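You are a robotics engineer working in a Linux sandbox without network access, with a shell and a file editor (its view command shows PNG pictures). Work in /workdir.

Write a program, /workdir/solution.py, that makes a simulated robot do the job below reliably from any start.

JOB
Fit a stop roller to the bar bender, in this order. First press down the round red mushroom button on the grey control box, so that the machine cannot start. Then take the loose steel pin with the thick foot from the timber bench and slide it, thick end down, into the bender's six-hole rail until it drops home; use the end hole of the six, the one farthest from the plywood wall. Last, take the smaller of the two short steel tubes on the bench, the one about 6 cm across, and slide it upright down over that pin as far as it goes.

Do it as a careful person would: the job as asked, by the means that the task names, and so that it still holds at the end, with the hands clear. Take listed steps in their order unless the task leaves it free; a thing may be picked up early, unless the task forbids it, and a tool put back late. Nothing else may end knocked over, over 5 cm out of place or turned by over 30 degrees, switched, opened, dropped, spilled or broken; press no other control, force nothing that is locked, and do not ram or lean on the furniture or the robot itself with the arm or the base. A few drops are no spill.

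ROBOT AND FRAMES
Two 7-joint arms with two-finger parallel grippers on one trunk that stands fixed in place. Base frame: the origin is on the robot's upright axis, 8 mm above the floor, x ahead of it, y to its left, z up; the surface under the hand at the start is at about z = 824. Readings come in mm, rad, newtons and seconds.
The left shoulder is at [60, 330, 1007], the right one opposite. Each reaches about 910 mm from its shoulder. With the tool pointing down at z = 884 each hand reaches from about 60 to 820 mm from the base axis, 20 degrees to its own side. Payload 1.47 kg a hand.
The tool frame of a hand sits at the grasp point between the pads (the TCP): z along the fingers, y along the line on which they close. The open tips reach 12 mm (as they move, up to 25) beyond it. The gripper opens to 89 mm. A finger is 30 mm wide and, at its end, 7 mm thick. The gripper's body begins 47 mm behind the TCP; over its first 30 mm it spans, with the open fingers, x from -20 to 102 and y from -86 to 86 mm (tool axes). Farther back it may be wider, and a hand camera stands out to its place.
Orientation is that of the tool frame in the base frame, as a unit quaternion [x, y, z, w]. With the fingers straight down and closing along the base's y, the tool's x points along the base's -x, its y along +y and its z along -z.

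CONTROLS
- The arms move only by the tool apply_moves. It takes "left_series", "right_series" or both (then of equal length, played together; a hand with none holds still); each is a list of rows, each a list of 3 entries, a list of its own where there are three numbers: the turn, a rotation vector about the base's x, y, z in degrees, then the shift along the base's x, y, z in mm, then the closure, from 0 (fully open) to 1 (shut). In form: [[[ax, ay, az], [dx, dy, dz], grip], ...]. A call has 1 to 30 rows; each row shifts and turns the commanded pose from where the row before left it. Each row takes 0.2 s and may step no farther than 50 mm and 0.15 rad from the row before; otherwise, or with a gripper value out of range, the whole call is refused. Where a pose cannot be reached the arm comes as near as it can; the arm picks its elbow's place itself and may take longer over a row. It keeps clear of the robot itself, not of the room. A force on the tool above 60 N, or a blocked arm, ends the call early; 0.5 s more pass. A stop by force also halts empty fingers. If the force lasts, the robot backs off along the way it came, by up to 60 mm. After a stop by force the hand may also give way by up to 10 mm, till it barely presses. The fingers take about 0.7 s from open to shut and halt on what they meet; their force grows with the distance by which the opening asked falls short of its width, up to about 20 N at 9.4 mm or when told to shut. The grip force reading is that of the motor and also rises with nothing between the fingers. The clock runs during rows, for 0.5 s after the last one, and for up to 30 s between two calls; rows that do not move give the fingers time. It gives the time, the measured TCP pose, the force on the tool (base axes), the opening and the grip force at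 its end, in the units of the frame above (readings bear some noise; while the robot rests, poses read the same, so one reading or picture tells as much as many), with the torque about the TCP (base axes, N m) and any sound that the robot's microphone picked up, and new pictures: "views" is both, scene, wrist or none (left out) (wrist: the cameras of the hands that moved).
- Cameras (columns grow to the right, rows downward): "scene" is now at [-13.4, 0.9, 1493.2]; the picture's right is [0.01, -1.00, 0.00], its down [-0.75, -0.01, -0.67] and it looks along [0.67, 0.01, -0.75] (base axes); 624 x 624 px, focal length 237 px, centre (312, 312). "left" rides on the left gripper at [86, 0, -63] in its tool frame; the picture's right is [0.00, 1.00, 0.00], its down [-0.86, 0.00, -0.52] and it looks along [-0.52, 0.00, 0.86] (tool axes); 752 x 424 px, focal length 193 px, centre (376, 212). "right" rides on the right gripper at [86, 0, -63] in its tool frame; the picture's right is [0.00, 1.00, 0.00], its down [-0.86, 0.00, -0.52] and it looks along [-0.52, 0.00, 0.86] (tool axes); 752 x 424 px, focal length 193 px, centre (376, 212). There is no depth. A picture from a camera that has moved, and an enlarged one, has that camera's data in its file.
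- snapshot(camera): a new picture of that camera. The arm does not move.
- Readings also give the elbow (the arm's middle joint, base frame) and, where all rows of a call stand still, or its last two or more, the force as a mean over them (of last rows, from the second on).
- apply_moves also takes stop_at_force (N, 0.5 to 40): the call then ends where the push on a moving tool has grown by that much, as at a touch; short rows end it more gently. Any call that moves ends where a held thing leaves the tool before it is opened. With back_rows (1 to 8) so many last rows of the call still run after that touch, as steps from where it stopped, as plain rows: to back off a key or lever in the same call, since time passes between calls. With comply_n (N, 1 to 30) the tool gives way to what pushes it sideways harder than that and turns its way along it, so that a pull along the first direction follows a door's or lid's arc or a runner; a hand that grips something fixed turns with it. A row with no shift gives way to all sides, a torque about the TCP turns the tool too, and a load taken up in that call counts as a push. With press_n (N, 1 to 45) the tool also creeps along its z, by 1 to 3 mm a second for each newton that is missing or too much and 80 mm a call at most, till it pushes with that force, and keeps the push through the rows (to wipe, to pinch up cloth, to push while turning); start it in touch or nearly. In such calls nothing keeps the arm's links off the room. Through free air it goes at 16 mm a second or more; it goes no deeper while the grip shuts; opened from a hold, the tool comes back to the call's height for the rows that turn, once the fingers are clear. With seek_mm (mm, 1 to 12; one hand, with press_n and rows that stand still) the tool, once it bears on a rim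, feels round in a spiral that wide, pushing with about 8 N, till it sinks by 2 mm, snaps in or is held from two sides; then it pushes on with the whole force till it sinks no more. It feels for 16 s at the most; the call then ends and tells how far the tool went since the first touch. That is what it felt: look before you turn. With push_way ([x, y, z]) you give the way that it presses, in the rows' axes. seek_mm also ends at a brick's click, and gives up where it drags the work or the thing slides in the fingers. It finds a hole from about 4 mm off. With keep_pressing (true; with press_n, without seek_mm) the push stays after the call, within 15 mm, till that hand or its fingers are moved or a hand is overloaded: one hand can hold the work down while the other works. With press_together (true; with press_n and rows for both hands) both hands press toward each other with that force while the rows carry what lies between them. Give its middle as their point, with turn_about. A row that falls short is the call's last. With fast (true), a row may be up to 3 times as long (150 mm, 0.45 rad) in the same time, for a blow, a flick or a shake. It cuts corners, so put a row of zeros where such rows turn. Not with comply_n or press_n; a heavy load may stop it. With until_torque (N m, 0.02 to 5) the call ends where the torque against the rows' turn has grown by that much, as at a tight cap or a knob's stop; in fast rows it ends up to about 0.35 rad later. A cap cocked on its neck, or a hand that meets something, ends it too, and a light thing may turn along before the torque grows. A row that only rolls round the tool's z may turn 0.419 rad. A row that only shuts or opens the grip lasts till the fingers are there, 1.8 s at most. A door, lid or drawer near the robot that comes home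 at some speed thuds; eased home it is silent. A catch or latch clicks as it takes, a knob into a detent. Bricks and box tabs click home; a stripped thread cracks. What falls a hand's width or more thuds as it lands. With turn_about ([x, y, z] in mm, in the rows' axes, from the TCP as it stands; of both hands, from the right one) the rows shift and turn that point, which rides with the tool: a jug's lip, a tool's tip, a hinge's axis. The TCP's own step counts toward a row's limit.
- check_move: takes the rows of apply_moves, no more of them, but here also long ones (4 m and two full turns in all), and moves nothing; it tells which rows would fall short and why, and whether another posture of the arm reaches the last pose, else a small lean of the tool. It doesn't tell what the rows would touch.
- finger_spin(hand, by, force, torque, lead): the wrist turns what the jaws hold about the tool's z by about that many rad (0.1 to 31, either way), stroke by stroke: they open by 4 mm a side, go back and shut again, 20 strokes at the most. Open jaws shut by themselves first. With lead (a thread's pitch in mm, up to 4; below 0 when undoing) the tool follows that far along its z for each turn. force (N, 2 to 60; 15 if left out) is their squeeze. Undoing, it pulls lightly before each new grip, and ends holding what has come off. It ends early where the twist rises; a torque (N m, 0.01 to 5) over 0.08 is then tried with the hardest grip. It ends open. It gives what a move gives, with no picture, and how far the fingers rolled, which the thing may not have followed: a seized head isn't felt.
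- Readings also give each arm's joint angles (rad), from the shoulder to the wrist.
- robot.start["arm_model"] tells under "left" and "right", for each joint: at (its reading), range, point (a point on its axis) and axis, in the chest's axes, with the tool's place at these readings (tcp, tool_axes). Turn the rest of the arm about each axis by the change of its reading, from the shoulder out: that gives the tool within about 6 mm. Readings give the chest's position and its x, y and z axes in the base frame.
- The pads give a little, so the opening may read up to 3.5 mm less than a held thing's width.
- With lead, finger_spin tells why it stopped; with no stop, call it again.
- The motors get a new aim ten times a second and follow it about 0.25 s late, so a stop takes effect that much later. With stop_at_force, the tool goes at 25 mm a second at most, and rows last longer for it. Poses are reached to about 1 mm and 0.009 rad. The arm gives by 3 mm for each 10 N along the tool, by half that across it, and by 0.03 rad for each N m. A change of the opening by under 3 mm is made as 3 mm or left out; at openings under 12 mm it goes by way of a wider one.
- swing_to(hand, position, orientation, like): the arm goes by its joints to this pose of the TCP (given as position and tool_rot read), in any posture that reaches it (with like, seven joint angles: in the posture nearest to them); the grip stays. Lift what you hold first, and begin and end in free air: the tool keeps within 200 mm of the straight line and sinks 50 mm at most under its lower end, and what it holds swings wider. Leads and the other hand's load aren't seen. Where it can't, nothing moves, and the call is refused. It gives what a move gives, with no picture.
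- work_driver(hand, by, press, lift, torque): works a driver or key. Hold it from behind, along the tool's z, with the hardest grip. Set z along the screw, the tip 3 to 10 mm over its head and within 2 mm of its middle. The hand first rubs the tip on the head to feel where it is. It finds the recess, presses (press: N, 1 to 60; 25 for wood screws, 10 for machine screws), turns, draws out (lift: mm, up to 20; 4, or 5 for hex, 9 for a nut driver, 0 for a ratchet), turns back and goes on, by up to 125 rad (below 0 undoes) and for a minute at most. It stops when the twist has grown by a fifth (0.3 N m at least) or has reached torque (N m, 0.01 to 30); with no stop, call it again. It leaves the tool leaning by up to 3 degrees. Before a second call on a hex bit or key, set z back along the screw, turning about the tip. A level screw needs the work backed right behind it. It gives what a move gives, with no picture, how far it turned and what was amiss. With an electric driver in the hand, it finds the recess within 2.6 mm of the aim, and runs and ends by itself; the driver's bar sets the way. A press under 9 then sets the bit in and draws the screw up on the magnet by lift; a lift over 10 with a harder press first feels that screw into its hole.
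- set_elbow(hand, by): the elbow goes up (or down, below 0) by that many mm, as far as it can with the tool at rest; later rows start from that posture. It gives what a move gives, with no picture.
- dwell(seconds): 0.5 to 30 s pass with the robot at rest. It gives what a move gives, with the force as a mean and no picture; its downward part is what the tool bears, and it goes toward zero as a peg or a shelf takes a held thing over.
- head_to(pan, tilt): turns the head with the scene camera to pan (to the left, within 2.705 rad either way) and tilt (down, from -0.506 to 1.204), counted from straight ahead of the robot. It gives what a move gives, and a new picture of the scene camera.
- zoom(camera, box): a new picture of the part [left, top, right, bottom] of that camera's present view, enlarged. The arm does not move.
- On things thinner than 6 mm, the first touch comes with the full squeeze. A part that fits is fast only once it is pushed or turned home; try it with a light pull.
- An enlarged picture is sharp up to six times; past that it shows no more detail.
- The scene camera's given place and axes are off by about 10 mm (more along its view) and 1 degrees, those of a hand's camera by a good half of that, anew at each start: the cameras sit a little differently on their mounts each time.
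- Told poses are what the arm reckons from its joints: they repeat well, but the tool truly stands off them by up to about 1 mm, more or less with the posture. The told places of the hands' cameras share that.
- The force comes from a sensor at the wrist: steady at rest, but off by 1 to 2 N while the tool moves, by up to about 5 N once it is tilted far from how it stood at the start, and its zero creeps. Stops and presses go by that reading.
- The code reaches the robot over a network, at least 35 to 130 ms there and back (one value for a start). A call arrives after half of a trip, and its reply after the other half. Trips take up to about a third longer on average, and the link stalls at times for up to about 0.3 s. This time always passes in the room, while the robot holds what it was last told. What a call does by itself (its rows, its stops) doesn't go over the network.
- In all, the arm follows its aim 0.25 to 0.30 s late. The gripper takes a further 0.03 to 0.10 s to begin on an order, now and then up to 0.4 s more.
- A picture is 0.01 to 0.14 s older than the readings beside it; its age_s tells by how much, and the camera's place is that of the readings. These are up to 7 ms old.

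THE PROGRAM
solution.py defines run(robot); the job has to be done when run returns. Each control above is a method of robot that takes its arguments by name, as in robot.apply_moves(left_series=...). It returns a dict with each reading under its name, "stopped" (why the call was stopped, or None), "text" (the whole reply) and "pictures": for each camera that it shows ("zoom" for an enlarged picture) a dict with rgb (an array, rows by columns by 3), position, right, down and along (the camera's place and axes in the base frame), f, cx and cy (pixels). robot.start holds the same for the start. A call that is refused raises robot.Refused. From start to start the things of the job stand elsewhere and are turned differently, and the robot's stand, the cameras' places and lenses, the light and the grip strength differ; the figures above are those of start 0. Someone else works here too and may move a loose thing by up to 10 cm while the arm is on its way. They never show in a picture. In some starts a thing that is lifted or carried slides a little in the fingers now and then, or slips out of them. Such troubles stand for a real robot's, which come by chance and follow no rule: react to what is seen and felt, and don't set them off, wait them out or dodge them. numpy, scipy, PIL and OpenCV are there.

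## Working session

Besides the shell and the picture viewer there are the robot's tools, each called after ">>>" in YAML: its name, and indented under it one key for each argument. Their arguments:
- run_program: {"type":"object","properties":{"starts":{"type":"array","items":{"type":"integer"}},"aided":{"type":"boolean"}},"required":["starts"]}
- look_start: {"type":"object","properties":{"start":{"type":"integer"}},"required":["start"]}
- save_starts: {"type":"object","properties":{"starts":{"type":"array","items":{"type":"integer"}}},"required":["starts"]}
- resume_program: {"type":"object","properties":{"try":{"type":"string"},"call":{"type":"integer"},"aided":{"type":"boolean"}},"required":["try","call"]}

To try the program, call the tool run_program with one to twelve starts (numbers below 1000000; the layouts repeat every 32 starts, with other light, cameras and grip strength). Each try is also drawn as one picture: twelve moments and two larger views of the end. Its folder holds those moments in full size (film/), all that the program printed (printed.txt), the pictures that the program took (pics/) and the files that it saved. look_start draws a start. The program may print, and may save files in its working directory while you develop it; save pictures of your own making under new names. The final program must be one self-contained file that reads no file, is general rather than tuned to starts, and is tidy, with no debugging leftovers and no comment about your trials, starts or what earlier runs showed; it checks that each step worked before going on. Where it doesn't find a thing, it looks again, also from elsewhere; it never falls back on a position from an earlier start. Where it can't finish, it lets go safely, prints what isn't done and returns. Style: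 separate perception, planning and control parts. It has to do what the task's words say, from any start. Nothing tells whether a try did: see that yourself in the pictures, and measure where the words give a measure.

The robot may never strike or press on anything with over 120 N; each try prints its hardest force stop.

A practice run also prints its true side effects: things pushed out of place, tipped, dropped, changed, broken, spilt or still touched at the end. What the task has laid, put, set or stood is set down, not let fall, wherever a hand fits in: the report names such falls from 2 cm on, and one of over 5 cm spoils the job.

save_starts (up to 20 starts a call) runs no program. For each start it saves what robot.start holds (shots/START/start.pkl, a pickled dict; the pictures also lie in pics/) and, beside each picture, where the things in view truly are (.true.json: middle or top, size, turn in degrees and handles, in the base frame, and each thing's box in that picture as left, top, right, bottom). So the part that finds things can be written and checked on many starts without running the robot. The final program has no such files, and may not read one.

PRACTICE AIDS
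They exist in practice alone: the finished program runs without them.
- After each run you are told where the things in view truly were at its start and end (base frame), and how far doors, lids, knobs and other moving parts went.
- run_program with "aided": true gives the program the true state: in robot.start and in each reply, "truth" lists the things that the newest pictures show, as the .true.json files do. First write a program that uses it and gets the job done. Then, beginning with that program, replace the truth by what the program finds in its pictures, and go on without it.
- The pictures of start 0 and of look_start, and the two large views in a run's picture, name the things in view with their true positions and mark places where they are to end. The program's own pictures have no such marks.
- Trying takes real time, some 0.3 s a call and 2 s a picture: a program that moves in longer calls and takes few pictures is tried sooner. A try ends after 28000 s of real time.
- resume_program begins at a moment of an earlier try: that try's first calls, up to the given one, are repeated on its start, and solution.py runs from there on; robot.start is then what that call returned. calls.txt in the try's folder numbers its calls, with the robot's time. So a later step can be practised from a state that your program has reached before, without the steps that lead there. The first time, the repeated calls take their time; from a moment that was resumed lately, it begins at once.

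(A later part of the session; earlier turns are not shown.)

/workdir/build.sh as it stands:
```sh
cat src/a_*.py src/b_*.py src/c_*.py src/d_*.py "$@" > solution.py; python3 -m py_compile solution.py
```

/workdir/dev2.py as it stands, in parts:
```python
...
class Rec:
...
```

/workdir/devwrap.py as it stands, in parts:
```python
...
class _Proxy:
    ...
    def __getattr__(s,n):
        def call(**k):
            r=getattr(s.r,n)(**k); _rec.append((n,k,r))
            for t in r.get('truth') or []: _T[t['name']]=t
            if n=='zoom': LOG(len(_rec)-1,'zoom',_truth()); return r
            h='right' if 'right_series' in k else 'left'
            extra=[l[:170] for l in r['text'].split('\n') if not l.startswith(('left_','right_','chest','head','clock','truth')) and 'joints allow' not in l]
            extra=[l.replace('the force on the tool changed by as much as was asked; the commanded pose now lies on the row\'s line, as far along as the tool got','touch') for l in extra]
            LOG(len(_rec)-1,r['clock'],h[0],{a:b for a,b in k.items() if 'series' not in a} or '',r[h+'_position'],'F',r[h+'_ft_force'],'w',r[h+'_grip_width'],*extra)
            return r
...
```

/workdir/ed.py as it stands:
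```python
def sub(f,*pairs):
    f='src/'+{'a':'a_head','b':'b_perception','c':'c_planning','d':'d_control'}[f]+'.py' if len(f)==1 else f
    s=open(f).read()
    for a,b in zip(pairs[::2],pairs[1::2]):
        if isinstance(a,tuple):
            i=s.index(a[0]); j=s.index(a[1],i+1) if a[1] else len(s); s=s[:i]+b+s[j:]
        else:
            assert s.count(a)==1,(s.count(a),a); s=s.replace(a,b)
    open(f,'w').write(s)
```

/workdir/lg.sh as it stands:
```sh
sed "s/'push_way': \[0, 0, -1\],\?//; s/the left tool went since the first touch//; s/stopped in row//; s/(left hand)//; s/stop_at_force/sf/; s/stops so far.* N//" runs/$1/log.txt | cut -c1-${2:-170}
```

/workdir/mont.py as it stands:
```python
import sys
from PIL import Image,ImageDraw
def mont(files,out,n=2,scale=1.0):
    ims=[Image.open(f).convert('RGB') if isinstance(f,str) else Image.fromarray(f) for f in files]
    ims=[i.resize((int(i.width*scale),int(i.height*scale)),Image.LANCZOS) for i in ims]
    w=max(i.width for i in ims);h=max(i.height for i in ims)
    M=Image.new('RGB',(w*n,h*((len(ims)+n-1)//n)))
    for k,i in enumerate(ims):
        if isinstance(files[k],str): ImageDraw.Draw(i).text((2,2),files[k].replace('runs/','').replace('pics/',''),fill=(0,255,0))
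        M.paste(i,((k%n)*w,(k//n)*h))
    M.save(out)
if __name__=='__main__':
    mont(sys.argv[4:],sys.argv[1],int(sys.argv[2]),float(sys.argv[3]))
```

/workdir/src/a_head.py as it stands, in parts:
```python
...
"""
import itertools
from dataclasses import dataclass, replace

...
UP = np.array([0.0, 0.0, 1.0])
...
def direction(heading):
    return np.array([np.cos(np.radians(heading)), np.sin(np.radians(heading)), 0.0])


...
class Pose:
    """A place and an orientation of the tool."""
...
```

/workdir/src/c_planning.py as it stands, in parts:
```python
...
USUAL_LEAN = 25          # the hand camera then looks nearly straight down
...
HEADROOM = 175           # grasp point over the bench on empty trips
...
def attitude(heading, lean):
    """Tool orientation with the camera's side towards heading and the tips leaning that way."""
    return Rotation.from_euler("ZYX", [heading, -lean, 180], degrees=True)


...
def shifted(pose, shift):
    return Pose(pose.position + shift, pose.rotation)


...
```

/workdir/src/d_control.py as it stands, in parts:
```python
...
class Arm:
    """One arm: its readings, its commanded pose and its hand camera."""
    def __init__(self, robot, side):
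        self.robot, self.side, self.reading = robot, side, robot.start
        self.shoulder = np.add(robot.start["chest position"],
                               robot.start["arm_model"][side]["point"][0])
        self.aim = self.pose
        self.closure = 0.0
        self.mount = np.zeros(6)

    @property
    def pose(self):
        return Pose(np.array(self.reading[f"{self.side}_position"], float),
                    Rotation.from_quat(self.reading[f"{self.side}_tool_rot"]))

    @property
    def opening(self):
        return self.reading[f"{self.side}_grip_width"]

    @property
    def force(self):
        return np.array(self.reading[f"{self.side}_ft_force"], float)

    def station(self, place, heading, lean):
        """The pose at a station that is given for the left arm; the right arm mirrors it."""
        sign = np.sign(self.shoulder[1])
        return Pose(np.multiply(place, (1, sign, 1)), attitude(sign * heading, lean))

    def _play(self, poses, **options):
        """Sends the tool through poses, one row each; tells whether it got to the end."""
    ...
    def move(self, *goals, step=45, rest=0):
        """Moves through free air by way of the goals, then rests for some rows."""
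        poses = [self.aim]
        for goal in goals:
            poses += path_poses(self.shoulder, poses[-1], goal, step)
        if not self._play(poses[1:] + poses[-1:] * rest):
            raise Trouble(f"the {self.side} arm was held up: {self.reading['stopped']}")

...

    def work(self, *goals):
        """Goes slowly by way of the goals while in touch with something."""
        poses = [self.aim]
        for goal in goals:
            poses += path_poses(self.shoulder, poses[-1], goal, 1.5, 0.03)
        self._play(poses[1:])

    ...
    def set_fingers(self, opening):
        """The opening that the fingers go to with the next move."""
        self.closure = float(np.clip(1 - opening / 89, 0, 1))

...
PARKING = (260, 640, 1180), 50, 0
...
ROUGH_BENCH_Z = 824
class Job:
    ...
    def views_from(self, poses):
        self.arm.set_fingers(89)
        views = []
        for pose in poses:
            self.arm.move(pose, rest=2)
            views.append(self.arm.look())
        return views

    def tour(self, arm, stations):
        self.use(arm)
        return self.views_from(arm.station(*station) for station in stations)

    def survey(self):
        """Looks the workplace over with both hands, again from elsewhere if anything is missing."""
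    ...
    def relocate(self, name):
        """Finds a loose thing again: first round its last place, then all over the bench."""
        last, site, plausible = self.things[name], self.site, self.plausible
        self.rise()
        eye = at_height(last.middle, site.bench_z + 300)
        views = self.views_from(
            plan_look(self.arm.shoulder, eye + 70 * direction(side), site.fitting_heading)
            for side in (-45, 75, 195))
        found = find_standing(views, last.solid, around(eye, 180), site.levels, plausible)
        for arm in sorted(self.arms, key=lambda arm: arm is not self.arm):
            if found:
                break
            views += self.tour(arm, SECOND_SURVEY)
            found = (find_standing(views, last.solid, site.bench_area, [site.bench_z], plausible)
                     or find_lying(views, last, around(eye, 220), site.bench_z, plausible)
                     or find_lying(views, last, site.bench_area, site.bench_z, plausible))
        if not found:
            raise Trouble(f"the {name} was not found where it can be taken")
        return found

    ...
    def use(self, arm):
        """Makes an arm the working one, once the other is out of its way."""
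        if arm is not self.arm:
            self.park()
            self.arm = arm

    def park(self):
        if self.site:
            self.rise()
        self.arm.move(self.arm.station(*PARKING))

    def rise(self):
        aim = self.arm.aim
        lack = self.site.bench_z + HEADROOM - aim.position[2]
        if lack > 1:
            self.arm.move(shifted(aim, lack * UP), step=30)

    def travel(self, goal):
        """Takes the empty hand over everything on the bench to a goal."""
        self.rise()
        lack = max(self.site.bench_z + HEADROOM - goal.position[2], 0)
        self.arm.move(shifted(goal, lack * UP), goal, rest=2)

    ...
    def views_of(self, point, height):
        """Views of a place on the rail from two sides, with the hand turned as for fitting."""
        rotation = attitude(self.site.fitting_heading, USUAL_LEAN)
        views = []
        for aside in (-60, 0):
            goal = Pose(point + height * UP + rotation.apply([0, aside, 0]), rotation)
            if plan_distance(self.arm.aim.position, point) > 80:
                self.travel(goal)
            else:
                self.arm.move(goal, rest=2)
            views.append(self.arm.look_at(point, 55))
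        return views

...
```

>>> run_program:
  starts: [19,21,26]
  aided: true

```text
start 19: the program ran to its end; ended at 130 s after 43 calls; force stops 0; side effects: none; picture: runs/040_start19/film.png
truly, at the start (base frame, mm): emergency stop middle [387.0, -669.0, 941.0], slid to 0.0 (shut 0.0, open 8.0); spare stop pin middle [303.0, -319.0, 890.0], turned -163.0 degrees; first pin rail hole top [654.0, -49.0, 798.0], turned -38.0 degrees; small roller bush middle [417.0, -391.0, 861.0], turned 53.0 degrees; mains isolator middle [498.0, -528.0, 927.0], turned to 0.0 degrees (shut 0.0, open 90.0); bend angle dial middle [442.0, -598.0, 927.0], turned to 50.0 degrees (shut 0.0, open 100.0); return key middle [336.0, -628.0, 922.0], slid to -0.0 (shut 0.0, open 5.0)
truly, at the end (base frame, mm): emergency stop middle [387.0, -669.0, 933.0], slid to 8.0 (shut 0.0, open 8.0); spare stop pin middle [303.0, -319.0, 890.0], turned -163.0 degrees; first pin rail hole top [654.0, -49.0, 798.0], turned -38.0 degrees; small roller bush middle [417.0, -391.0, 861.0], turned 53.0 degrees; return key middle [336.0, -628.0, 922.0], slid to -0.0 (shut 0.0, open 5.0); bend angle dial middle [442.0, -598.0, 927.0], turned to 50.0 degrees (shut 0.0, open 100.0); tape measure middle [246.0, -749.0, 862.0], turned -18.0 degrees; mains isolator middle [498.0, -528.0, 927.0], turned to 0.0 degrees (shut 0.0, open 90.0); marker pen middle [272.0, -846.0, 839.0], turned 30.0 degrees; folding rule middle [331.0, -892.0, 846.0], turned 52.0 degrees
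truly, parts that move: emergency stop slides from 0 (shut) to 8 (open) mm: 0 at the start, 0 to 8 on the way, 8 at the end; mains isolator turns from 0 (shut) to 90 (open) degrees: 0 at the start, 0 to 0 on the way, 0 at the end; bend angle dial turns from 0 (shut) to 100 (open) degrees: 50 at the start, 50 to 50 on the way, 50 at the end; return key slides from 0 (shut) to 5 (open) mm: -0 at the start, -0 to -0 on the way, -0 at the end; thick straight bar outer bend turns from 0 (shut) to 50 (open) degrees: 0 at the start, 0 to 0 on the way, 0 at the end; thick straight bar middle bend turns from 0 (shut) to 50 (open) degrees: 0 at the start, 0 to 0 on the way, 0 at the end; thick straight bar inner bend turns from 0 (shut) to 50 (open) degrees: 0 at the start, 0 to 0 on the way, 0 at the end; large open stirrup leg turns from 0 (shut) to 50 (open) degrees: 0 at the start, 0 to 0 on the way, 0 at the end
Not done: fit the pin, fit the tube (the end hole was not seen from close by).

start 21: the program ran to its end; ended at 303 s after 123 calls; force stops 0; side effects: none; picture: runs/040_start21/film.png
truly, at the start (base frame, mm): emergency stop middle [678.0, -371.0, 944.0], slid to 0.0 (shut 0.0, open 8.0); spare stop pin middle [509.0, 46.0, 893.0], turned -171.0 degrees; first pin rail hole top [580.0, 297.0, 801.0], turned -7.0 degrees; small roller bush middle [557.0, -289.0, 863.0], turned -92.0 degrees
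truly, at the end (base frame, mm): emergency stop middle [678.0, -371.0, 936.0], slid to 8.0 (shut 0.0, open 8.0); spare stop pin middle [580.0, 296.0, 861.0], turned -167.0 degrees; first pin rail hole top [580.0, 297.0, 801.0], turned -7.0 degrees; small roller bush middle [580.0, 295.0, 889.0], turned -137.0 degrees; large open stirrup leg middle [469.0, 489.0, 893.0], turned to -0.0 degrees (shut 0.0, open 50.0); large open stirrup leg middle [469.0, 490.0, 881.0], turned to -0.0 degrees (shut 0.0, open 50.0); rusty large open stirrup leg middle [469.0, 488.0, 869.0], turned to 0.0 degrees (shut 0.0, open 50.0); large open stirrup leg middle [469.0, 491.0, 857.0], turned to -0.0 degrees (shut 0.0, open 50.0); lump of scale middle [468.0, 583.0, 791.0], turned -6.0 degrees; lump of scale middle [458.0, 552.0, 791.0], turned 88.0 degrees
truly, parts that move: emergency stop slides from 0 (shut) to 8 (open) mm: 0 at the start, 0 to 8 on the way, 8 at the end; large open stirrup leg turns from 0 (shut) to 50 (open) degrees: -0 at the start, -0 to -0 on the way, -0 at the end; large open stirrup leg turns from 0 (shut) to 50 (open) degrees: -0 at the start, -0 to -0 on the way, -0 at the end; rusty large open stirrup leg turns from 0 (shut) to 50 (open) degrees: 0 at the start, 0 to 0 on the way, 0 at the end; large open stirrup leg turns from 0 (shut) to 50 (open) degrees: -0 at the start, -0 to -0 on the way, -0 at the end; large open stirrup inner bend turns from 0 (shut) to 50 (open) degrees: 0 at the start, 0 to 0 on the way, 0 at the end; large open stirrup inner bend turns from 0 (shut) to 50 (open) degrees: 0 at the start, 0 to 0 on the way, 0 at the end; rusty large open stirrup inner bend turns from 0 (shut) to 50 (open) degrees: 0 at the start, 0 to 0 on the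 way, 0 at the end
The pin is home, 50 mm down.
Passing the tube on to the left hand.
The tube is home, 62 mm down.

start 26: the program ran to its end; ended at 132 s after 43 calls; force stops 0; side effects: none; picture: runs/040_start26/film.png
truly, at the start (base frame, mm): emergency stop middle [706.0, -418.0, 934.0], slid to 0.0 (shut 0.0, open 8.0); spare stop pin middle [691.0, 40.0, 884.0], turned -93.0 degrees; first pin rail hole top [606.0, 250.0, 792.0], turned -7.0 degrees; small roller bush middle [559.0, -336.0, 851.0], turned -43.0 degrees
truly, at the end (base frame, mm): emergency stop middle [706.0, -418.0, 926.0], slid to 8.0 (shut 0.0, open 8.0); spare stop pin middle [691.0, 40.0, 884.0], turned -93.0 degrees; first pin rail hole top [606.0, 250.0, 792.0], turned -7.0 degrees; small roller bush middle [559.0, -336.0, 851.0], turned -43.0 degrees; large open stirrup leg middle [494.0, 441.0, 884.0], turned to 0.0 degrees (shut 0.0, open 50.0); large open stirrup leg middle [494.0, 442.0, 872.0], turned to 0.0 degrees (shut 0.0, open 50.0); rusty large open stirrup leg middle [494.0, 440.0, 860.0], turned to 0.0 degrees (shut 0.0, open 50.0)
truly, parts that move: emergency stop slides from 0 (shut) to 8 (open) mm: 0 at the start, 0 to 8 on the way, 8 at the end; large open stirrup leg turns from 0 (shut) to 50 (open) degrees: 0 at the start, 0 to 0 on the way, 0 at the end; large open stirrup leg turns from 0 (shut) to 50 (open) degrees: 0 at the start, 0 to 0 on the way, 0 at the end; rusty large open stirrup leg turns from 0 (shut) to 50 (open) degrees: 0 at the start, 0 to 0 on the way, 0 at the end; large open stirrup leg turns from 0 (shut) to 50 (open) degrees: -0 at the start, -0 to -0 on the way, -0 at the end; large open stirrup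 inner bend turns from 0 (shut) to 50 (open) degrees: 0 at the start, 0 to 0 on the way, 0 at the end; large open stirrup inner bend turns from 0 (shut) to 50 (open) degrees: 0 at the start, 0 to 0 on the way, 0 at the end; rusty large open stirrup inner bend turns from 0 (shut) to 50 (open) degrees: 0 at the start, 0 to 0 on the way, 0 at the end
Not done: fit the pin, fit the tube (the end hole was not seen from close by).
```

```bash
cd /workdir && sh lg.sh 040_start26 230 | tail -17; sh lg.sh 040_start19 230 | tail -8; python3 - <<'EOF'
from dev2 import *
from mont import mont
ims=[]
for d in ('040_start26','040_start19'):
    r=Rec(d); ims+=[np.asarray(r.R[i][2]['pictures']['zoom']['rgb']) for i in r.zs[-2:]]
mont(ims,'m.png',2,0.7)
EOF
```

```text
32 zoom pin[691.0, 40.0, 884.0]t0 bush[559.0, -336.0, 851.0]t0
  = find_controls [ 705.3 -418.9  944.1] [0.1 1.  0. ]
  = bench_height 823.6180342317253
  = find_rail <hole foot[605.8 249.9 841.2] top[605.8 249.9 841.2] ax[  0   0 100] D50.0 s0.70> [ 1.  -0.1  0. ]
  = plan_press <pose [ 697.3 -417.8  970.6] h-8 l45>
33 112.7 r  [697.6, -417.2, 981.6] F [0.1, 1.1, 0.3] w 0.0
34 115.6 r {'sf': 3} [697.2, -417.1, 964.7] F [0.2, 1.2, 1.3] w 0.0 heard: click  12 (right hand): touch
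35 117.5 r {'sf': 12} [696.9, -416.9, 964.7] F [0.0, 1.0, 1.3] w 0.0  6 (right hand): touch
36 118.7 r  [697.6, -418.2, 968.8] F [0.3, 1.2, 0.4] w 0.0
37 120.4 r {'sf': 3} [697.3, -418.4, 964.9] F [0.0, 1.5, 1.1] w 0.0  6 (right hand): touch
38 122.1 r  [698.1, -417.3, 1029.9] F [0.1, 1.2, 0.4] w 0.0
  = press_button None
39 125.3 r  [673.1, -25.5, 1012.6] F [0.5, 0.8, 0.6] w 0.0 right hand out of reach, approached as far as the arm can: row 12 (row 12: joint 1 at its end (1 is at the shoulder); short by 25.0 mm and 0.035 rad)
40 zoom pin[691.0, 40.0, 884.0]t0 bush[559.0, -336.0, 851.0]t0
41 126.3 r  [673.1, -25.4, 1012.8] F [0.2, 0.7, 0.2] w 0.0 right hand out of reach, approached as far as the arm can: row 1 (row 1: joint 1 at its end (1 is at the shoulder); short by 20.0 mm and 0.017 rad)
42 zoom pin[691.0, 40.0, 884.0]t0 bush[559.0, -336.0, 851.0]t0
43 131.8 r  [260.1, -640.2, 1179.7] F [-0.1, -0.2, 0.6] w 0.0
37 117.7 r  [380.4, -662.0, 1041.6] F [0.8, 0.5, -0.4] w 0.0
  = press_button None
38 122.2 r  [675.0, -110.6, 1009.5] F [0.0, 0.5, -0.1] w 0.0 right hand out of reach, approached as far as the arm can: row 18 (row 18: the arm is stretched; short by 9.0 mm and 0.0 rad)
39 zoom pin[303.0, -319.0, 890.0]t0 bush[417.0, -391.0, 861.0]t0
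40 123.5 r  [661.2, -77.0, 989.9] F [0.4, 0.2, 0.2] w 0.0 right hand out of reach, approached as far as the arm can: row 2 (row 2: the arm is stretched; short by 10.0 mm and 0.017 rad)
41 zoom pin[303.0, -319.0, 890.0]t0 bush[417.0, -391.0, 861.0]t0
42 124.7 r  [659.5, -77.8, 997.1] F [0.4, 0.2, 0.2] w 0.0 right hand out of reach, approached as far as the arm can: row 1 (row 1: the arm is stretched; short by 9.0 mm and 0.0 rad)
43 129.5 r  [258.8, -640.5, 1181.2] F [-0.5, 0.4, -0.1] w 0.0
```

View /workdir/m.png

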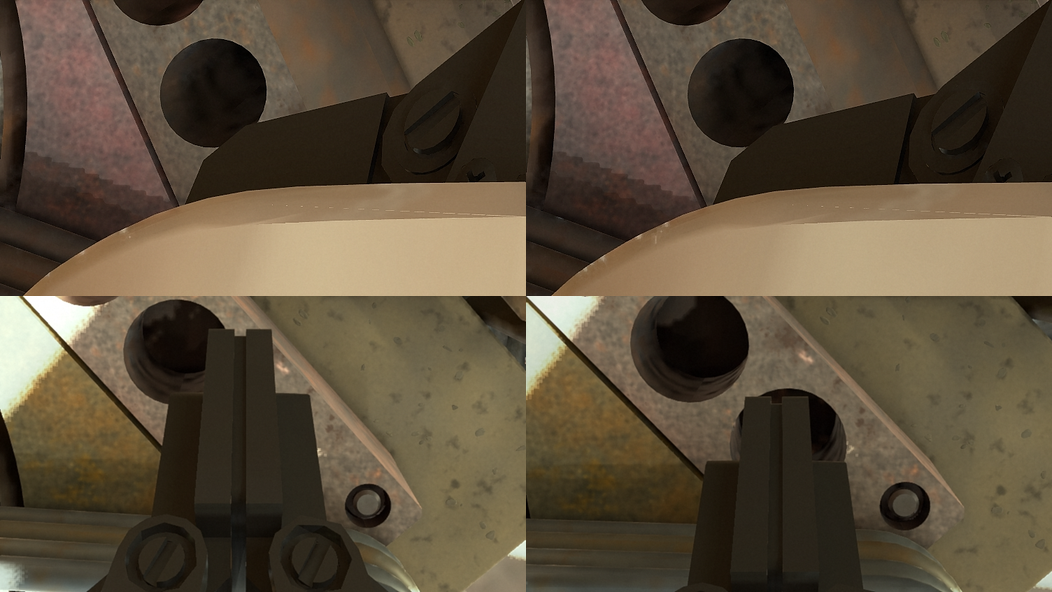

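```bash
cd /workdir && cat > jt.py <<'EOF'
from dev2 import *
import sys
np.set_printoptions(precision=0,suppress=True,linewidth=200)
r=Rec(sys.argv[1]); a=sys.argv[2]; last=None
for i,(n,k,x) in enumerate(r.R):
    if a+'_joint angles' in x:
        q=np.degrees(x[a+'_joint angles'])
        if last is None or abs(q-last).max()>15: print(i,np.array(x[a+'_position']),q,np.array(x[a+'_elbow'])); last=q
EOF
python3 jt.py 040_start26 right; python3 jt.py 040_start21 right;  python3 jt.py 040_start21 left; cat > jmax.py <<'EOF'
from dev2 import *
import sys
np.set_printoptions(precision=0,suppress=True,linewidth=200)
for p in sys.argv[1:]:
  for d in sorted(glob.glob(f'runs/{p}_start*')):
    r=Rec(d[5:]); print(d[5:],*[abs(np.degrees([x[a+'_joint angles'] for n,k,x in r.R if a+'_joint angles' in x])).max(0)[::2] for a in ('left','right')],sum('out of reach' in l for l in r.L))
EOF
python3 jmax.py 033 039
```

```text
0 [ 341. -193. 1233.] [  74.  -28.  -29.   93.  -14.  111. -137.] [  58. -430. 1287.]
1 [ 269. -588. 1186.] [  2. -31. -34. 103. -17. 103.  -8.] [ -53. -364. 1280.]
2 [ 260. -640. 1179.] [ -3. -24. -39.  99. -15. 100.   8.] [ -25. -359. 1291.]
19 [ 400. -559. 1130.] [ -5. -28. -18. 121. -22.  71.  43.] [ -36. -338. 1289.]
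21 [ 600. -400. 1109.] [  17.   30.  -57.   67.   49.  109. -119.] [ 237. -322. 1246.]
23 [ 400. -220. 1130.] [  63.  -22.  -39.  106.   -5.   98. -123.] [  57. -409. 1294.]
25 [ 420.   61. 1129.] [  70.   19.  -33.   69.   14.   99. -130.] [ 134. -212. 1270.]
27 [ 540.  110. 1130.] [ 74.  22. -47.  77.  36.  67. -47.] [ 137. -203. 1265.]
29 [ 450.  -19. 1129.] [107.  25. -84.  81.  15.  94.  85.] [  73. -190. 1269.]
31 [ 560. -200. 1129.] [ 130.    9. -118.   99.    5.   70.   11.] [  82. -284. 1300.]
33 [ 698. -417.  982.] [ 137.  -15. -148.  118.  -43.    5.   34.] [ 168. -391. 1278.]
38 [ 698. -417. 1030.] [ 121.  -13. -129.  116.  -34.   12.   26.] [ 147. -394. 1284.]
39 [ 673.  -26. 1013.] [175. -62. -92.  70. -97. 101.  93.] [ 324. -299. 1141.]
43 [ 260. -640. 1180.] [ 80. -78. -27.  89. -67. 151.  60.] [  35. -607. 1112.]
0 [ 283. -150. 1308.] [  49.  -17.   -6.   73.   -2.  123. -138.] [  42. -360. 1303.]
1 [ 262. -583. 1195.] [-15. -27. -23. 102. -11. 103. -16.] [ -33. -326. 1290.]
2 [ 260. -640. 1180.] [-21. -20. -27.  99.  -9.  99.   2.] [   1. -332. 1299.]
19 [ 400. -560. 1130.] [-20. -27.  -6. 121. -15.  69.  37.] [ -22. -306. 1292.]
21 [ 600. -399. 1111.] [   3.   23.  -32.   69.   38.  103. -113.] [ 217. -349. 1259.]
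23 [ 400. -220. 1130.] [  33.  -16.  -16.  105.    3.   98. -132.] [  39. -360. 1302.]
25 [ 420.   61. 1130.] [  45.   17.    0.   69.    4.   98. -124.] [ 154. -235. 1273.]
27 [ 540.  111. 1131.] [ 49.  17. -13.  78.  21.  63. -40.] [ 159. -236. 1272.]
29 [ 451.  -19. 1130.] [ 63.   8. -22.  81.  -7.  93. 101.] [ 118. -259. 1290.]
31 [ 561. -200. 1130.] [ 50.  -4. -32.  99.  -7.  71.  19.] [  95. -331. 1303.]
33 [ 669. -369.  992.] [ 37.   8. -39. 127.  28.   3. -23.] [ 143. -307. 1292.]
41 [ 669. -370. 1041.] [ 47.   2. -50. 125.   5.   9.  -3.] [ 119. -326. 1299.]
42 [ 640.   93. 1017.] [ 52.  63. -31.  21.  -4.  90.  74.] [ 254. -124. 1100.]
46 [ 260. -640. 1180.] [ 50. -58. -46.  94. -47. 123.  40.] [ -59. -528. 1194.]
75 [ 557. -289.  942.] [ 94. -47. -77. 132. -72.  57.  61.] [ 126. -534. 1214.]
83 [549.  21. 890.] [ 78.  39. -45.  90.   2.  60.  91.] [ 139. -127. 1210.]
88 [ 549.   20. 1008.] [ 77.  34. -47.  78.  -1.  76.  89.] [ 139. -150. 1231.]
91 [ 520.  107. 1040.] [ 81.  30. -41.  77.  -4.  69.  69.] [ 123. -156. 1240.]
93 [ 450.   43. 1040.] [ 92.  22. -48.  87.  -9.  82. 100.] [  93. -186. 1265.]
95 [ 260. -639. 1180.] [ 69. -72. -35.  91. -60. 141.  54.] [  -6. -590. 1136.]
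0 [ 378.  101. 1210.] [  42.  -10.   -5.   87.   -1.  103. -143.] [  62.  334. 1305.]
3 [ 395.  461. 1148.] [-10. -34.  -9. 122.  -2.  76. -10.] [ -61.  316. 1279.]
4 [ 400.  560. 1130.] [-28. -27.  -1. 121. -11.  68.  34.] [ -15.  292. 1293.]
6 [ 601.  400. 1110.] [  -3.   23.  -24.   68.   35.  102. -112.] [ 215.  359. 1259.]
8 [ 400.  220. 1130.] [  19.  -16.   -5.  105.    6.   98. -135.] [  33.  344. 1303.]
10 [ 420.  -60. 1130.] [  35.   16.   13.   69.    1.   97. -122.] [ 161.  244. 1274.]
12 [ 540. -110. 1130.] [ 39.  16.  -1.  79.  17.  61. -37.] [ 165.  247. 1273.]
14 [ 451.   20. 1130.] [ 52.   8.  -9.  81.  -8.  94. 102.] [ 123.  264. 1290.]
16 [ 560.  200. 1130.] [ 38.  -4. -21.  99.  -6.  70.  19.] [  94.  327. 1303.]
18 [ 260.  641. 1180.] [ 19. -34. -48.  97. -25. 105.  19.] [ -55.  411. 1269.]
47 [ 509.   46. 1004.] [ 70.  -6. -39. 124.   9.  37. -28.] [  95.  332. 1303.]
56 [527.  85. 945.] [ 66.  -0. -41. 129.  22.  31. -44.] [ 107.  309. 1300.]
60 [581. 295. 963.] [ 51.   2. -54. 121.  31.  47. -74.] [ 120.  324. 1299.]
62 [591. 303. 960.] [ 43.  13. -54. 111.  42.  63. -80.] [ 160.  294. 1285.]
65 [581. 296. 944.] [ 50.   4. -53. 123.  34.  45. -78.] [ 126.  318. 1297.]
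69 [628. 334. 976.] [ 39.  15. -51. 108.  41.  57. -83.] [ 168.  294. 1282.]
73 [ 580.  296. 1008.] [ 48.  -3. -50. 118.  24.  51. -68.] [ 103.  343. 1301.]
74 [ 260.  640. 1179.] [ -1. -25. -39.  99. -16. 100.   9.] [ -29.  362. 1289.]
96 [548.  20. 941.] [ 37.   8.  -7. 120.  20.  29. -36.] [ 139.  277. 1289.]
105 [557.  83. 890.] [ 32.  10.  -8. 126.  31.  25. -54.] [ 150.  281. 1286.]
109 [581. 296. 978.] [ 18.   0. -21. 121.  28.  48. -73.] [ 113.  333. 1300.]
123 [ 260.  641. 1180.] [-23. -19. -26.  99.  -8.  99.   1.] [   2.  331. 1299.]
033_start100 [ 44.  33.  38. 145.] [ 75.  37.  16. 137.] 0
033_start101 [ 56.  51.  44. 142.] [ 74.  37.  17. 138.] 0
033_start102 [ 41.  35.  36. 136.] [ 70.  35.  16. 138.] 0
033_start103 [145. 141.  85. 139.] [ 50.  23.   8. 138.] 0
033_start104 [ 54.  47.  42. 136.] [ 33.  20.  10. 141.] 0
033_start105 [ 51.  41.  41. 144.] [ 35.  17.  10. 140.] 0
033_start106 [ 55.  50.  43. 146.] [ 61.  32.  11. 141.] 0
033_start14 [ 45.  34.  38. 137.] [ 69.  35.  18. 139.] 0
033_start96 [ 38.  54.  50. 142.] [ 70.  36.  17. 136.] 0
033_start97 [ 43.  32.  38. 134.] [ 74.  37.  14. 138.] 0
033_start98 [ 42.  32.  38. 136.] [ 69.  35.  14. 139.] 0
033_start99 [ 47.  36.  39. 143.] [ 39.  23.   6. 135.] 0
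039_start10 [115. 104.  27. 138.] [ 70.  44.  42. 139.] 0
039_start12 [ 82.  57.  37. 145.] [ 46.  37.  39. 131.] 0
039_start16 [ 61.  39.  35. 137.] [ 71.  46.  44. 141.] 0
039_start19 [ 57.  36.  36. 134.] [113.  96.  61. 143.] 0
039_start21 [ 50.  35.  39. 143.] [ 49.  37.  37. 138.] 0
039_start26 [ 54.  35.  38. 142.] [ 74.  46.  44. 137.] 0
039_start4 [ 47.  36.  39. 143.] [ 76.  48.  45. 138.] 0
039_start51 [ 50.  34.  38. 133.] [ 62.  37.  39. 140.] 0
039_start7 [ 69.  58.  50. 139.] [ 69.  44.  43. 140.] 0
039_start8 [ 50.  35.  39. 138.] [ 49.  43.  34. 137.] 0
```

```bash
cd /workdir && cat exp6.py | head -30; for d in runs/0{21,22,23,24,25,26,27,28,29,30,31,32,33}_start*; do [ -f $d/log.txt ] || continue; n=$(grep -c "stop_at_force': 24" $d/log.txt); f=$(grep -o "stops so far.* N" $d/log.txt | head -1); if [ $n -gt 0 -o -n "$f" ]; then echo "$d $(grep -o 'l[-0-9]*>' $d/log.txt | head -1) $(grep ' r {' $d/log.txt | sed -E "s/.*force': ([0-9]+)\}.* F \[[^,]*,[^,]*, ([-0-9.]+)\].*/\1:\2/" | tr '\n' ' ') $f"; fi; done | cut -c1-200
```

```text
import re
def run(robot):
    robot.start.setdefault('arm_model',{s:{'point':[[60,330*g,0]]} for s,g in (('left',1),('right',-1))})
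    arm=Arm(robot,'right'); arm.closure=1
    t=arm.pose; button=t.position+t.rotation.apply([-13,0,24.5]); h=tool_heading(t)
    rot=attitude(h,LEAN); touch=Pose(button-rot.apply([-13,0,24.5]),rot)
    arm.move(shifted(t,20*UP),shifted(touch,20*UP),shifted(touch,(4+2*np.random.rand())*UP),rest=2)
    arm.feel_down(59,40,2); print([l[:90] for l in arm.reading['text'].split('\n') if l.startswith(('stopped','heard'))])
    arm.move(shifted(touch,60*UP),Pose(np.array([330.,-600,1180]),attitude(-100,30)))
    robot.head_to(pan=2.5,tilt=0)
LEAN=45
runs/021_start70 l0> 3:0.8 12:1.4 3:0.7 24:2.9 3:0.5  
runs/025_start75 l20> 3:0.4 12:1.0 3:0.4 24:1.9 3:0.4 40:1.2 3:0.5  stops so far: 1, the hardest at 85 N stopped in row 19 (right hand): the force on the tool passed its limit at 85 N
runs/028_start101 l45> 3:0.8 12:0.9 3:0.6  stops so far: 1, the hardest at 62 N stopped in row 11 (left hand): the force on the tool passed its limit at 62 N
runs/028_start45 l45> 3:0.9 12:1.0 3:0.9  stops so far: 1, the hardest at 60 N stopped in row 8 (right hand): the force on the tool passed its limit at 60 N
runs/033_start102 l45> 3:0.2 12:0.6 3:0.2 24:1.2 3:0.1  stops so far: 1, the hardest at 60 N stopped in row 10 (right hand): the force on the tool passed its limit at 60 N
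runs/033_start106 l45> 3:0.6 12:1.4 3:0.4 24:2.0 3:0.5  
runs/033_start14 l45> 3:-2.5 12:-2.0 3:-2.5 24:-1.3 3:-2.6 40:-0.3 3:-2.5  stops so far: 1, the hardest at 88 N stopped in row 15 (right hand): the force on the tool passed its limit at 88 N
runs/033_start98 l45> 3:0.8 12:1.4 3:0.7 24:2.3 3:0.5 40:2.3 3:0.9  stops so far: 1, the hardest at 70 N stopped in row 16 (right hand): the force on the tool passed its limit at 70 N
runs/033_start99 l45> 3:1.2 12:1.4 3:1.2 24:3.1 3:1.3  
```

```bash
cd /workdir && python3 - <<'EOF'
from ed import sub
sub('d',
'''    def station(self''',
'''    @property
    def joints(self):
        return self.reading[f"{self.side}_joint angles"]

    @property
    def twisted(self):
        """Whether the joints of the shoulder or of the wrist have wound far against each other."""
        return abs(self.joints[2]) > 1.15 or abs(self.joints[4]) > 1.5

    def station(self''',
'''    def work(self''',
'''    def untwist(self):
        """Takes the arm back to its plain, elbow-up posture with the tool where it is."""
        first, _, third, elbow, _, bend, roll = self.joints
        with contextlib.suppress(self.robot.Refused):
            self.reading = self.robot.swing_to(
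                hand=self.side, position=self.aim.position.tolist(),
                orientation=self.aim.rotation.as_quat().tolist(),
                like=[first + third, 0, 0, elbow, 0, bend, roll])
            self.aim = self.pose

    def work(self''',
'''        for pose in poses:
            self.arm.move(pose, rest=2)
''','''        for pose in poses:
            self.rise()
            self.arm.move(pose, rest=2)
''',
'''        self.rise()
        eye =''','''        eye =''',
('''    def park(self):''','''    def travel('''),
'''    def park(self):
        self.rise()
        self.arm.move(self.arm.station(*PARKING))

    def rise(self):
        """Lifts the empty hand over everything on the bench, and higher to untwist the arm."""
        arm, twisted = self.arm, self.arm.twisted
        bench_z = self.site.bench_z if self.site else ROUGH_BENCH_Z
        lack = bench_z + HEADROOM + 100 * twisted - arm.aim.position[2]
        if lack > 1:
            arm.move(shifted(arm.aim, lack * UP), step=30)
        if twisted:
            arm.untwist()

''',
'''        self.use(arm)
        arm.set_fingers(0)
''','''        self.use(arm)
        self.rise()
        arm.set_fingers(0)
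''',
'''        rotation = attitude(self.site.fitting_heading, USUAL_LEAN)
        views = []
''','''        rotation = attitude(self.site.fitting_heading, USUAL_LEAN)
        self.use(self.fitter)
        if self.arm.opening < 50:
            self.arm.set_fingers(89)
        views = []
''')
sub('a',"import itertools\n","import contextlib\nimport itertools\n")
sub('devwrap.py',"h='right' if 'right_series' in k else 'left'","h=k.get('hand') or ('right' if 'right_series' in k else 'left')\n            if n=='swing_to': k={'swing':np.degrees(r[h+'_joint angles']).round()}")
EOF
sh build.sh devwrap.py
```

```text
(no output)
```

>>> run_program:
  starts: [19,26]
  aided: true

```text
start 19: the program ran to its end; ended at 440 s after 210 calls; force stops 0; side effects: none; picture: runs/041_start19/film.png
truly, at the start (base frame, mm): emergency stop middle [387.0, -669.0, 941.0], slid to 0.0 (shut 0.0, open 8.0); spare stop pin middle [303.0, -319.0, 890.0], turned -163.0 degrees; first pin rail hole top [654.0, -49.0, 798.0], turned -38.0 degrees; small roller bush middle [417.0, -391.0, 861.0], turned 53.0 degrees; mains isolator middle [498.0, -528.0, 927.0], turned to 0.0 degrees (shut 0.0, open 90.0); bend angle dial middle [442.0, -598.0, 927.0], turned to 50.0 degrees (shut 0.0, open 100.0); return key middle [336.0, -628.0, 922.0], slid to -0.0 (shut 0.0, open 5.0)
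truly, at the end (base frame, mm): emergency stop middle [387.0, -669.0, 933.0], slid to 8.0 (shut 0.0, open 8.0); spare stop pin middle [655.0, -49.0, 858.0], turned -164.0 degrees; first pin rail hole top [654.0, -49.0, 798.0], turned -38.0 degrees; small roller bush middle [478.0, -267.0, 861.0], turned 54.0 degrees; return key middle [336.0, -628.0, 922.0], slid to -0.0 (shut 0.0, open 5.0); bend angle dial middle [442.0, -598.0, 927.0], turned to 50.0 degrees (shut 0.0, open 100.0); tape measure middle [246.0, -749.0, 862.0], turned -18.0 degrees; mains isolator middle [498.0, -528.0, 927.0], turned to 0.0 degrees (shut 0.0, open 90.0); marker pen middle [272.0, -846.0, 839.0], turned 30.0 degrees; folding rule middle [331.0, -892.0, 846.0], turned 52.0 degrees
truly, parts that move: emergency stop slides from 0 (shut) to 8 (open) mm: 0 at the start, 0 to 8 on the way, 8 at the end; mains isolator turns from 0 (shut) to 90 (open) degrees: 0 at the start, 0 to 0 on the way, 0 at the end; bend angle dial turns from 0 (shut) to 100 (open) degrees: 50 at the start, 50 to 50 on the way, 50 at the end; return key slides from 0 (shut) to 5 (open) mm: -0 at the start, -0 to -0 on the way, -0 at the end; thick straight bar outer bend turns from 0 (shut) to 50 (open) degrees: 0 at the start, 0 to 0 on the way, 0 at the end; thick straight bar middle bend turns from 0 (shut) to 50 (open) degrees: 0 at the start, 0 to 0 on the way, 0 at the end; thick straight bar inner bend turns from 0 (shut) to 50 (open) degrees: 0 at the start, 0 to 0 on the way, 0 at the end; large open stirrup leg turns from 0 (shut) to 50 (open) degrees: 0 at the start, 0 to 0 on the way, 0 at the end
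Passing the pin on to the left hand.
The pin is home, 50 mm down.
Passing the tube on to the left hand.
Not done: fit the tube (the tube would not slide down under a firm push).

start 26: the program ran to its end; ended at 306 s after 123 calls; force stops 0; side effects: none; picture: runs/041_start26/film.png
truly, at the start (base frame, mm): emergency stop middle [706.0, -418.0, 934.0], slid to 0.0 (shut 0.0, open 8.0); spare stop pin middle [691.0, 40.0, 884.0], turned -93.0 degrees; first pin rail hole top [606.0, 250.0, 792.0], turned -7.0 degrees; small roller bush middle [559.0, -336.0, 851.0], turned -43.0 degrees
truly, at the end (base frame, mm): emergency stop middle [706.0, -418.0, 926.0], slid to 8.0 (shut 0.0, open 8.0); spare stop pin middle [606.0, 248.0, 852.0], turned -94.0 degrees; first pin rail hole top [606.0, 250.0, 792.0], turned -7.0 degrees; small roller bush middle [607.0, 247.0, 877.0], turned -73.0 degrees; large open stirrup leg middle [494.0, 441.0, 884.0], turned to 0.0 degrees (shut 0.0, open 50.0); large open stirrup leg middle [494.0, 442.0, 872.0], turned to 0.0 degrees (shut 0.0, open 50.0); rusty large open stirrup leg middle [494.0, 440.0, 860.0], turned to 0.0 degrees (shut 0.0, open 50.0)
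truly, parts that move: emergency stop slides from 0 (shut) to 8 (open) mm: 0 at the start, 0 to 8 on the way, 8 at the end; large open stirrup leg turns from 0 (shut) to 50 (open) degrees: 0 at the start, 0 to 0 on the way, 0 at the end; large open stirrup leg turns from 0 (shut) to 50 (open) degrees: 0 at the start, 0 to 0 on the way, 0 at the end; rusty large open stirrup leg turns from 0 (shut) to 50 (open) degrees: 0 at the start, 0 to 0 on the way, 0 at the end; large open stirrup leg turns from 0 (shut) to 50 (open) degrees: -0 at the start, -0 to -0 on the way, -0 at the end; large open stirrup inner bend turns from 0 (shut) to 50 (open) degrees: 0 at the start, 0 to 0 on the way, 0 at the end; large open stirrup inner bend turns from 0 (shut) to 50 (open) degrees: 0 at the start, 0 to 0 on the way, 0 at the end; rusty large open stirrup inner bend turns from 0 (shut) to 50 (open) degrees: 0 at the start, 0 to 0 on the way, 0 at the end
The pin is home, 50 mm down.
Passing the tube on to the left hand.
The tube is home, 63 mm down.
```

```bash
cd /workdir && python3 jmax.py 041; grep -h "swing\|out of reach" runs/041_*/log.txt | cut -c1-200; sh lg.sh 041_start19 190 | awk '/carry True/{c++} c==2' | sed -n 1,28p
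```

```text
041_start19 [ 57.  48.  44. 135.] [ 76.  69.  43. 143.] 1
041_start26 [120. 113.  33. 142.] [106.  83.  49. 137.] 0
39 127.0 l  [708.4, -36.6, 1007.4] F [0.1, -0.1, 0.0] w 88.8 left hand out of reach, approached as far as the arm can: row 25 (row 25: the arm is stretched; short by 9.0 mm and 0.017 rad)
63 171.2 r {'swing': array([  7.,  -4.,  19., 101., -22.,  92., 111.])} [477.4, -228.2, 1105.6] F [0.6, 0.3, 0.1] w 88.4
31 78.9 r {'swing': array([ 35.,   8.,   9.,  81., -11.,  94., 104.])} [450.2, -20.2, 1130.1] F [0.1, 0.1, 0.0] w 88.8
46 141.1 l {'swing': array([  5.,   1.,  -4., 101.,  21.,  64., -58.])} [606.2, 250.6, 1098.8] F [-0.3, -0.4, 0.3] w 64.0
  = carry True
134 zoom pin[653.0, -49.0, 858.0]t0 bush[654.0, -49.0, 965.0]t0
  = track_in_hand <tube foot[653.1 -49.8 935.8] top[653.  -49.8 996.2] ax[  0   0 100] D59.3 s0.56>
135 310.9 l  [664.4, -48.5, 970.1] F [0.7, -0.1, -7.7] w 59.7
136 312.3 l  [663.5, -48.9, 969.7] F [0.4, 0.1, -7.8] w 59.7
137 315.2 l {'sf': 3} [663.3, -49.0, 960.1] F [0.2, 0.4, -6.2] w 59.7  11 : touch
138 320.5 l  [653.3, -49.3, 960.7] F [2.3, 0.3, 2.6] w 59.7
139 321.8 l {'sf': 9} [652.9, -49.3, 960.7] F [-0.4, 1.1, -2.4] w 59.7  3 : touch
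140 zoom pin[655.0, -49.0, 858.0]t0 bush[653.0, -49.0, 949.0]t0
  = find_on_seat <tube foot[652.7 -49.9 919.3] top[652.7 -49.9 979.7] ax[  0   0 100] D59.3 s0.58>
141 323.4 l {'sf': 12} [653.3, -50.1, 960.9] F [0.0, 0.0, -4.5] w 59.7  4 : touch
142 zoom pin[655.0, -49.0, 858.0]t0 bush[653.0, -49.0, 949.0]t0
  = find_on_seat <tube foot[652.8 -50.5 919.3] top[652.8 -50.5 979.7] ax[  0   0 100] D59.3 s0.59>
143 325.3 l {'sf': 20} [653.2, -49.9, 960.9] F [0.4, -0.2, -4.9] w 59.7  6 : touch
144 zoom pin[655.0, -49.0, 858.0]t0 bush[653.0, -49.0, 949.0]t0
  = find_on_seat <tube foot[652.9 -50.6 919.3] top[652.9 -50.6 979.7] ax[  0   0 100] D59.3 s0.58>
145 327.1 l  [653.5, -49.8, 976.7] F [0.0, -0.1, -7.5] w 59.7
146 zoom pin[655.0, -49.0, 858.0]t0 bush[654.0, -49.0, 964.0]t0
  = track_in_hand <tube foot[653.5 -50.6 935. ] top[653.2 -50.5 995.4] ax[  0   0 100] D59.3 s0.56>
147 329.8 l  [663.8, -48.2, 969.1] F [0.3, 0.0, -7.5] w 59.7
148 332.6 l {'sf': 3} [663.8, -48.9, 959.9] F [0.2, -0.5, -5.5] w 59.7  11 : touch
149 338.0 l  [654.0, -48.7, 961.0] F [3.3, -2.1, 2.3] w 59.7
150 339.3 l {'sf': 9} [653.5, -48.2, 960.7] F [-0.2, 0.4, -3.1] w 59.7  4 : touch
151 zoom pin[655.0, -49.0, 858.0]t0 bush[654.0, -47.0, 949.0]t0
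  = find_on_seat <tube foot[653.1 -48.8 919.2] top[653.1 -48.8 979.5] ax[  0   0 100] D59.3 s0.57>
152 340.9 l {'sf': 12} [653.6, -48.5, 960.8] F [0.3, 0.0, -4.1] w 59.7  4 : touch
153 zoom pin[655.0, -49.0, 858.0]t0 bush[654.0, -47.0, 949.0]t0
  = find_on_seat <tube foot[653.1 -48.9 919.3] top[653.1 -48.9 979.7] ax[  0   0 100] D59.3 s0.57>
```

```bash
cd /workdir && cat > exp9.py <<'EOF'

def run(robot):
    robot.start.setdefault('arm_model',{s:{'point':[[60,330*g,0]]} for s,g in (('left',1),('right',-1))})
    arm=Arm(robot,'left'); arm.closure=1
    def show(tag):
        r=robot.snapshot(camera='left')
        print(tag,arm.pose.position,arm.force,[(t['name'][:5],t['centre'],t['tilt']) for t in r['truth'] if t['name'][:5] in ('spare','small')],str(arm.reading['stopped'])[:90])
    up=arm.pose; mouth=np.array([653.5,-49.3,918.5]); show('start')
    def cone(tilt,a):
        turn=Rotation.from_rotvec(np.radians(tilt)*direction(a)); return Pose(mouth+turn.apply(up.position-mouth),turn*up.rotation)
    for n,t in ((20,3),(32,2),(32,6),(44,1.5)):
        base=arm.aim=up=Pose(arm.pose.position,up.rotation)
        arm._play([up]*2+[cone(t*np.sin(np.pi*k/27)**.5,30*k) for k in range(27)]+[up],press_n=n,push_way=[0,0,-1]); show((n,t))
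        arm.aim=arm.pose; arm._play([shifted(arm.aim,1*UP)]*2)
EOF
sh build.sh devwrap.py exp9.py
```

```text
(no output)
```

>>> resume_program:
  try: "041_start19"
  call: 139
  aided: true

```text
start 19: the program ran to its end; ended at 353 s after 13 calls; force stops 0; side effects: bush tipped; bush is still touched; picture: runs/042_start19/film.png
truly, at the start (base frame, mm): emergency stop middle [387.0, -669.0, 941.0], slid to 0.0 (shut 0.0, open 8.0); spare stop pin middle [303.0, -319.0, 890.0], turned -163.0 degrees; first pin rail hole top [654.0, -49.0, 798.0], turned -38.0 degrees; small roller bush middle [417.0, -391.0, 861.0], turned 53.0 degrees; mains isolator middle [498.0, -528.0, 927.0], turned to 0.0 degrees (shut 0.0, open 90.0); bend angle dial middle [442.0, -598.0, 927.0], turned to 50.0 degrees (shut 0.0, open 100.0); return key middle [336.0, -628.0, 922.0], slid to -0.0 (shut 0.0, open 5.0)
truly, at the end (base frame, mm): emergency stop middle [387.0, -669.0, 933.0], slid to 8.0 (shut 0.0, open 8.0); spare stop pin middle [654.0, -47.0, 858.0], turned -166.0 degrees; first pin rail hole top [654.0, -49.0, 798.0], turned -38.0 degrees; small roller bush middle [656.0, -104.0, 878.0], turned -5.0 degrees; thin feed roller middle [720.0, -287.0, 827.0], turned to 0.0 degrees (shut 0.0, open 360.0); rusty large open stirrup leg middle [659.0, 172.0, 866.0], turned to 0.0 degrees (shut 0.0, open 50.0); large open stirrup leg middle [660.0, 173.0, 890.0], turned to 0.0 degrees (shut 0.0, open 50.0); large open stirrup leg middle [660.0, 174.0, 878.0], turned to 0.0 degrees (shut 0.0, open 50.0); large open stirrup leg middle [660.0, 174.0, 854.0], turned to -0.0 degrees (shut 0.0, open 50.0); medium roller bush middle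 [917.0, -30.0, 876.0], turned -38.0 degrees; return key middle [336.0, -628.0, 922.0], slid to -0.0 (shut 0.0, open 5.0); short bending pin middle [917.0, -30.0, 854.0], turned -38.0 degrees; bend angle dial middle [442.0, -598.0, 927.0], turned to 50.0 degrees (shut 0.0, open 100.0); bending disc middle [958.0, 53.0, 816.0], turned to 47.5 degrees (shut 0.0, open 180.0); tape measure middle [246.0, -749.0, 862.0], turned -18.0 degrees; lump of scale middle [708.0, 254.0, 788.0], turned -37.0 degrees
truly, parts that move: emergency stop slides from 0 (shut) to 8 (open) mm: 0 at the start, 0 to 8 on the way, 8 at the end; mains isolator turns from 0 (shut) to 90 (open) degrees: 0 at the start, 0 to 0 on the way, 0 at the end; bend angle dial turns from 0 (shut) to 100 (open) degrees: 50 at the start, 50 to 50 on the way, 50 at the end; return key slides from 0 (shut) to 5 (open) mm: -0 at the start, -0 to -0 on the way, -0 at the end; thick straight bar outer bend turns from 0 (shut) to 50 (open) degrees: 0 at the start, 0 to 0 on the way, 0 at the end; thick straight bar middle bend turns from 0 (shut) to 50 (open) degrees: 0 at the start, 0 to 0 on the way, 0 at the end; thick straight bar inner bend turns from 0 (shut) to 50 (open) degrees: 0 at the start, 0 to 0 on the way, 0 at the end; large open stirrup leg turns from 0 (shut) to 50 (open) degrees: 0 at the start, 0 to 0 on the way, 0 at the end
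start [653.2 -49.4 960.9] [-0.4  1.1 -2.4] [('spare', [655.0, -49.0, 858.0], 0), ('small', [653.0, -49.0, 949.0], 0)] stopped in row 3 (left hand): the force on the tool changed by as much as was asked; the c
(20, 3) [654.3 -55.2 957.3] [ 2.2 -5.4 12.9] [('spare', [654.0, -48.0, 859.0], 0), ('small', [655.0, -58.0, 947.0], 17)] None
(32, 2) [654.9 -57.6 954.2] [ 1.  -7.2 24.8] [('spare', [655.0, -48.0, 858.0], 0), ('small', [656.0, -61.0, 946.0], 22)] None
(32, 6) [648.9 -68.8 892.9] [ -2.4 -17.6  17.8] [('spare', [653.0, -47.0, 858.0], 0), ('small', [652.0, -98.0, 886.0], 91)] None
(44, 1.5) [651.9 -71.  885.3] [ 0.  -1.9 -2.7] [('spare', [654.0, -47.0, 858.0], 0), ('small', [656.0, -104.0, 878.0], 105)] stopped in row 30 (left hand): the arm was blocked (hand on something outside); the comman
```

```bash
cd /workdir && python3 - <<'EOF'
from dev2 import *
o={}
for d in sorted(glob.glob('runs/0[0-4]*_start*/rec.pkl')):
    d=d.split('/')[1]
    if int(d[:3]) not in (15,19,21,33,40,41): continue
    r=Rec(d)
    if 'small roller bush' not in r.T: continue
    w=[x['left_grip_width'] for n,k,x in r.R if n=='apply_moves' and k.get('left_series') and k['left_series'][-1][2]==1]
    wp=[x for x in w if 30<x<50]; w=[x for x in w if x>50]
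    if w: o.setdefault((r.T['small roller bush']['size'][0],int(d.split('start')[1])%32),[]).append(f"{np.median(w):.1f}/{np.median(wp):.1f}")
for k in sorted(o): print(k,*o[k])
EOF
```

```text
(60.0, 14) 59.0/40.0 59.2/39.6
(60.0, 19) 59.7/39.9
(61.0, 8) 60.5/39.7 60.5/39.7
(62.0, 2) 61.9/39.9 62.1/39.9 62.0/40.0
(62.0, 10) 61.6/40.0 61.5/40.0 61.6/40.2
(62.0, 11) 62.1/39.7
(63.0, 1) 62.7/40.0 63.2/40.0
(63.0, 3) 62.8/40.2 62.8/40.0 62.6/39.9
(63.0, 15) 63.4/40.0 63.2/40.0
(64.0, 0) 63.9/40.1
(64.0, 7) 63.6/39.6 63.7/39.7
(64.0, 21) 64.0/40.0
(65.0, 26) 65.3/40.0
(66.0, 5) 65.6/39.7 65.5/40.0 65.5/39.9
(66.0, 6) 65.9/39.7 66.0/39.6 66.0/40.0
(66.0, 12) 66.0/40.0
(67.0, 13) 66.8/40.0 66.9/39.9
(68.0, 9) 68.4/39.6 68.0/39.6
(69.0, 4) 68.8/40.0 68.8/40.0
```

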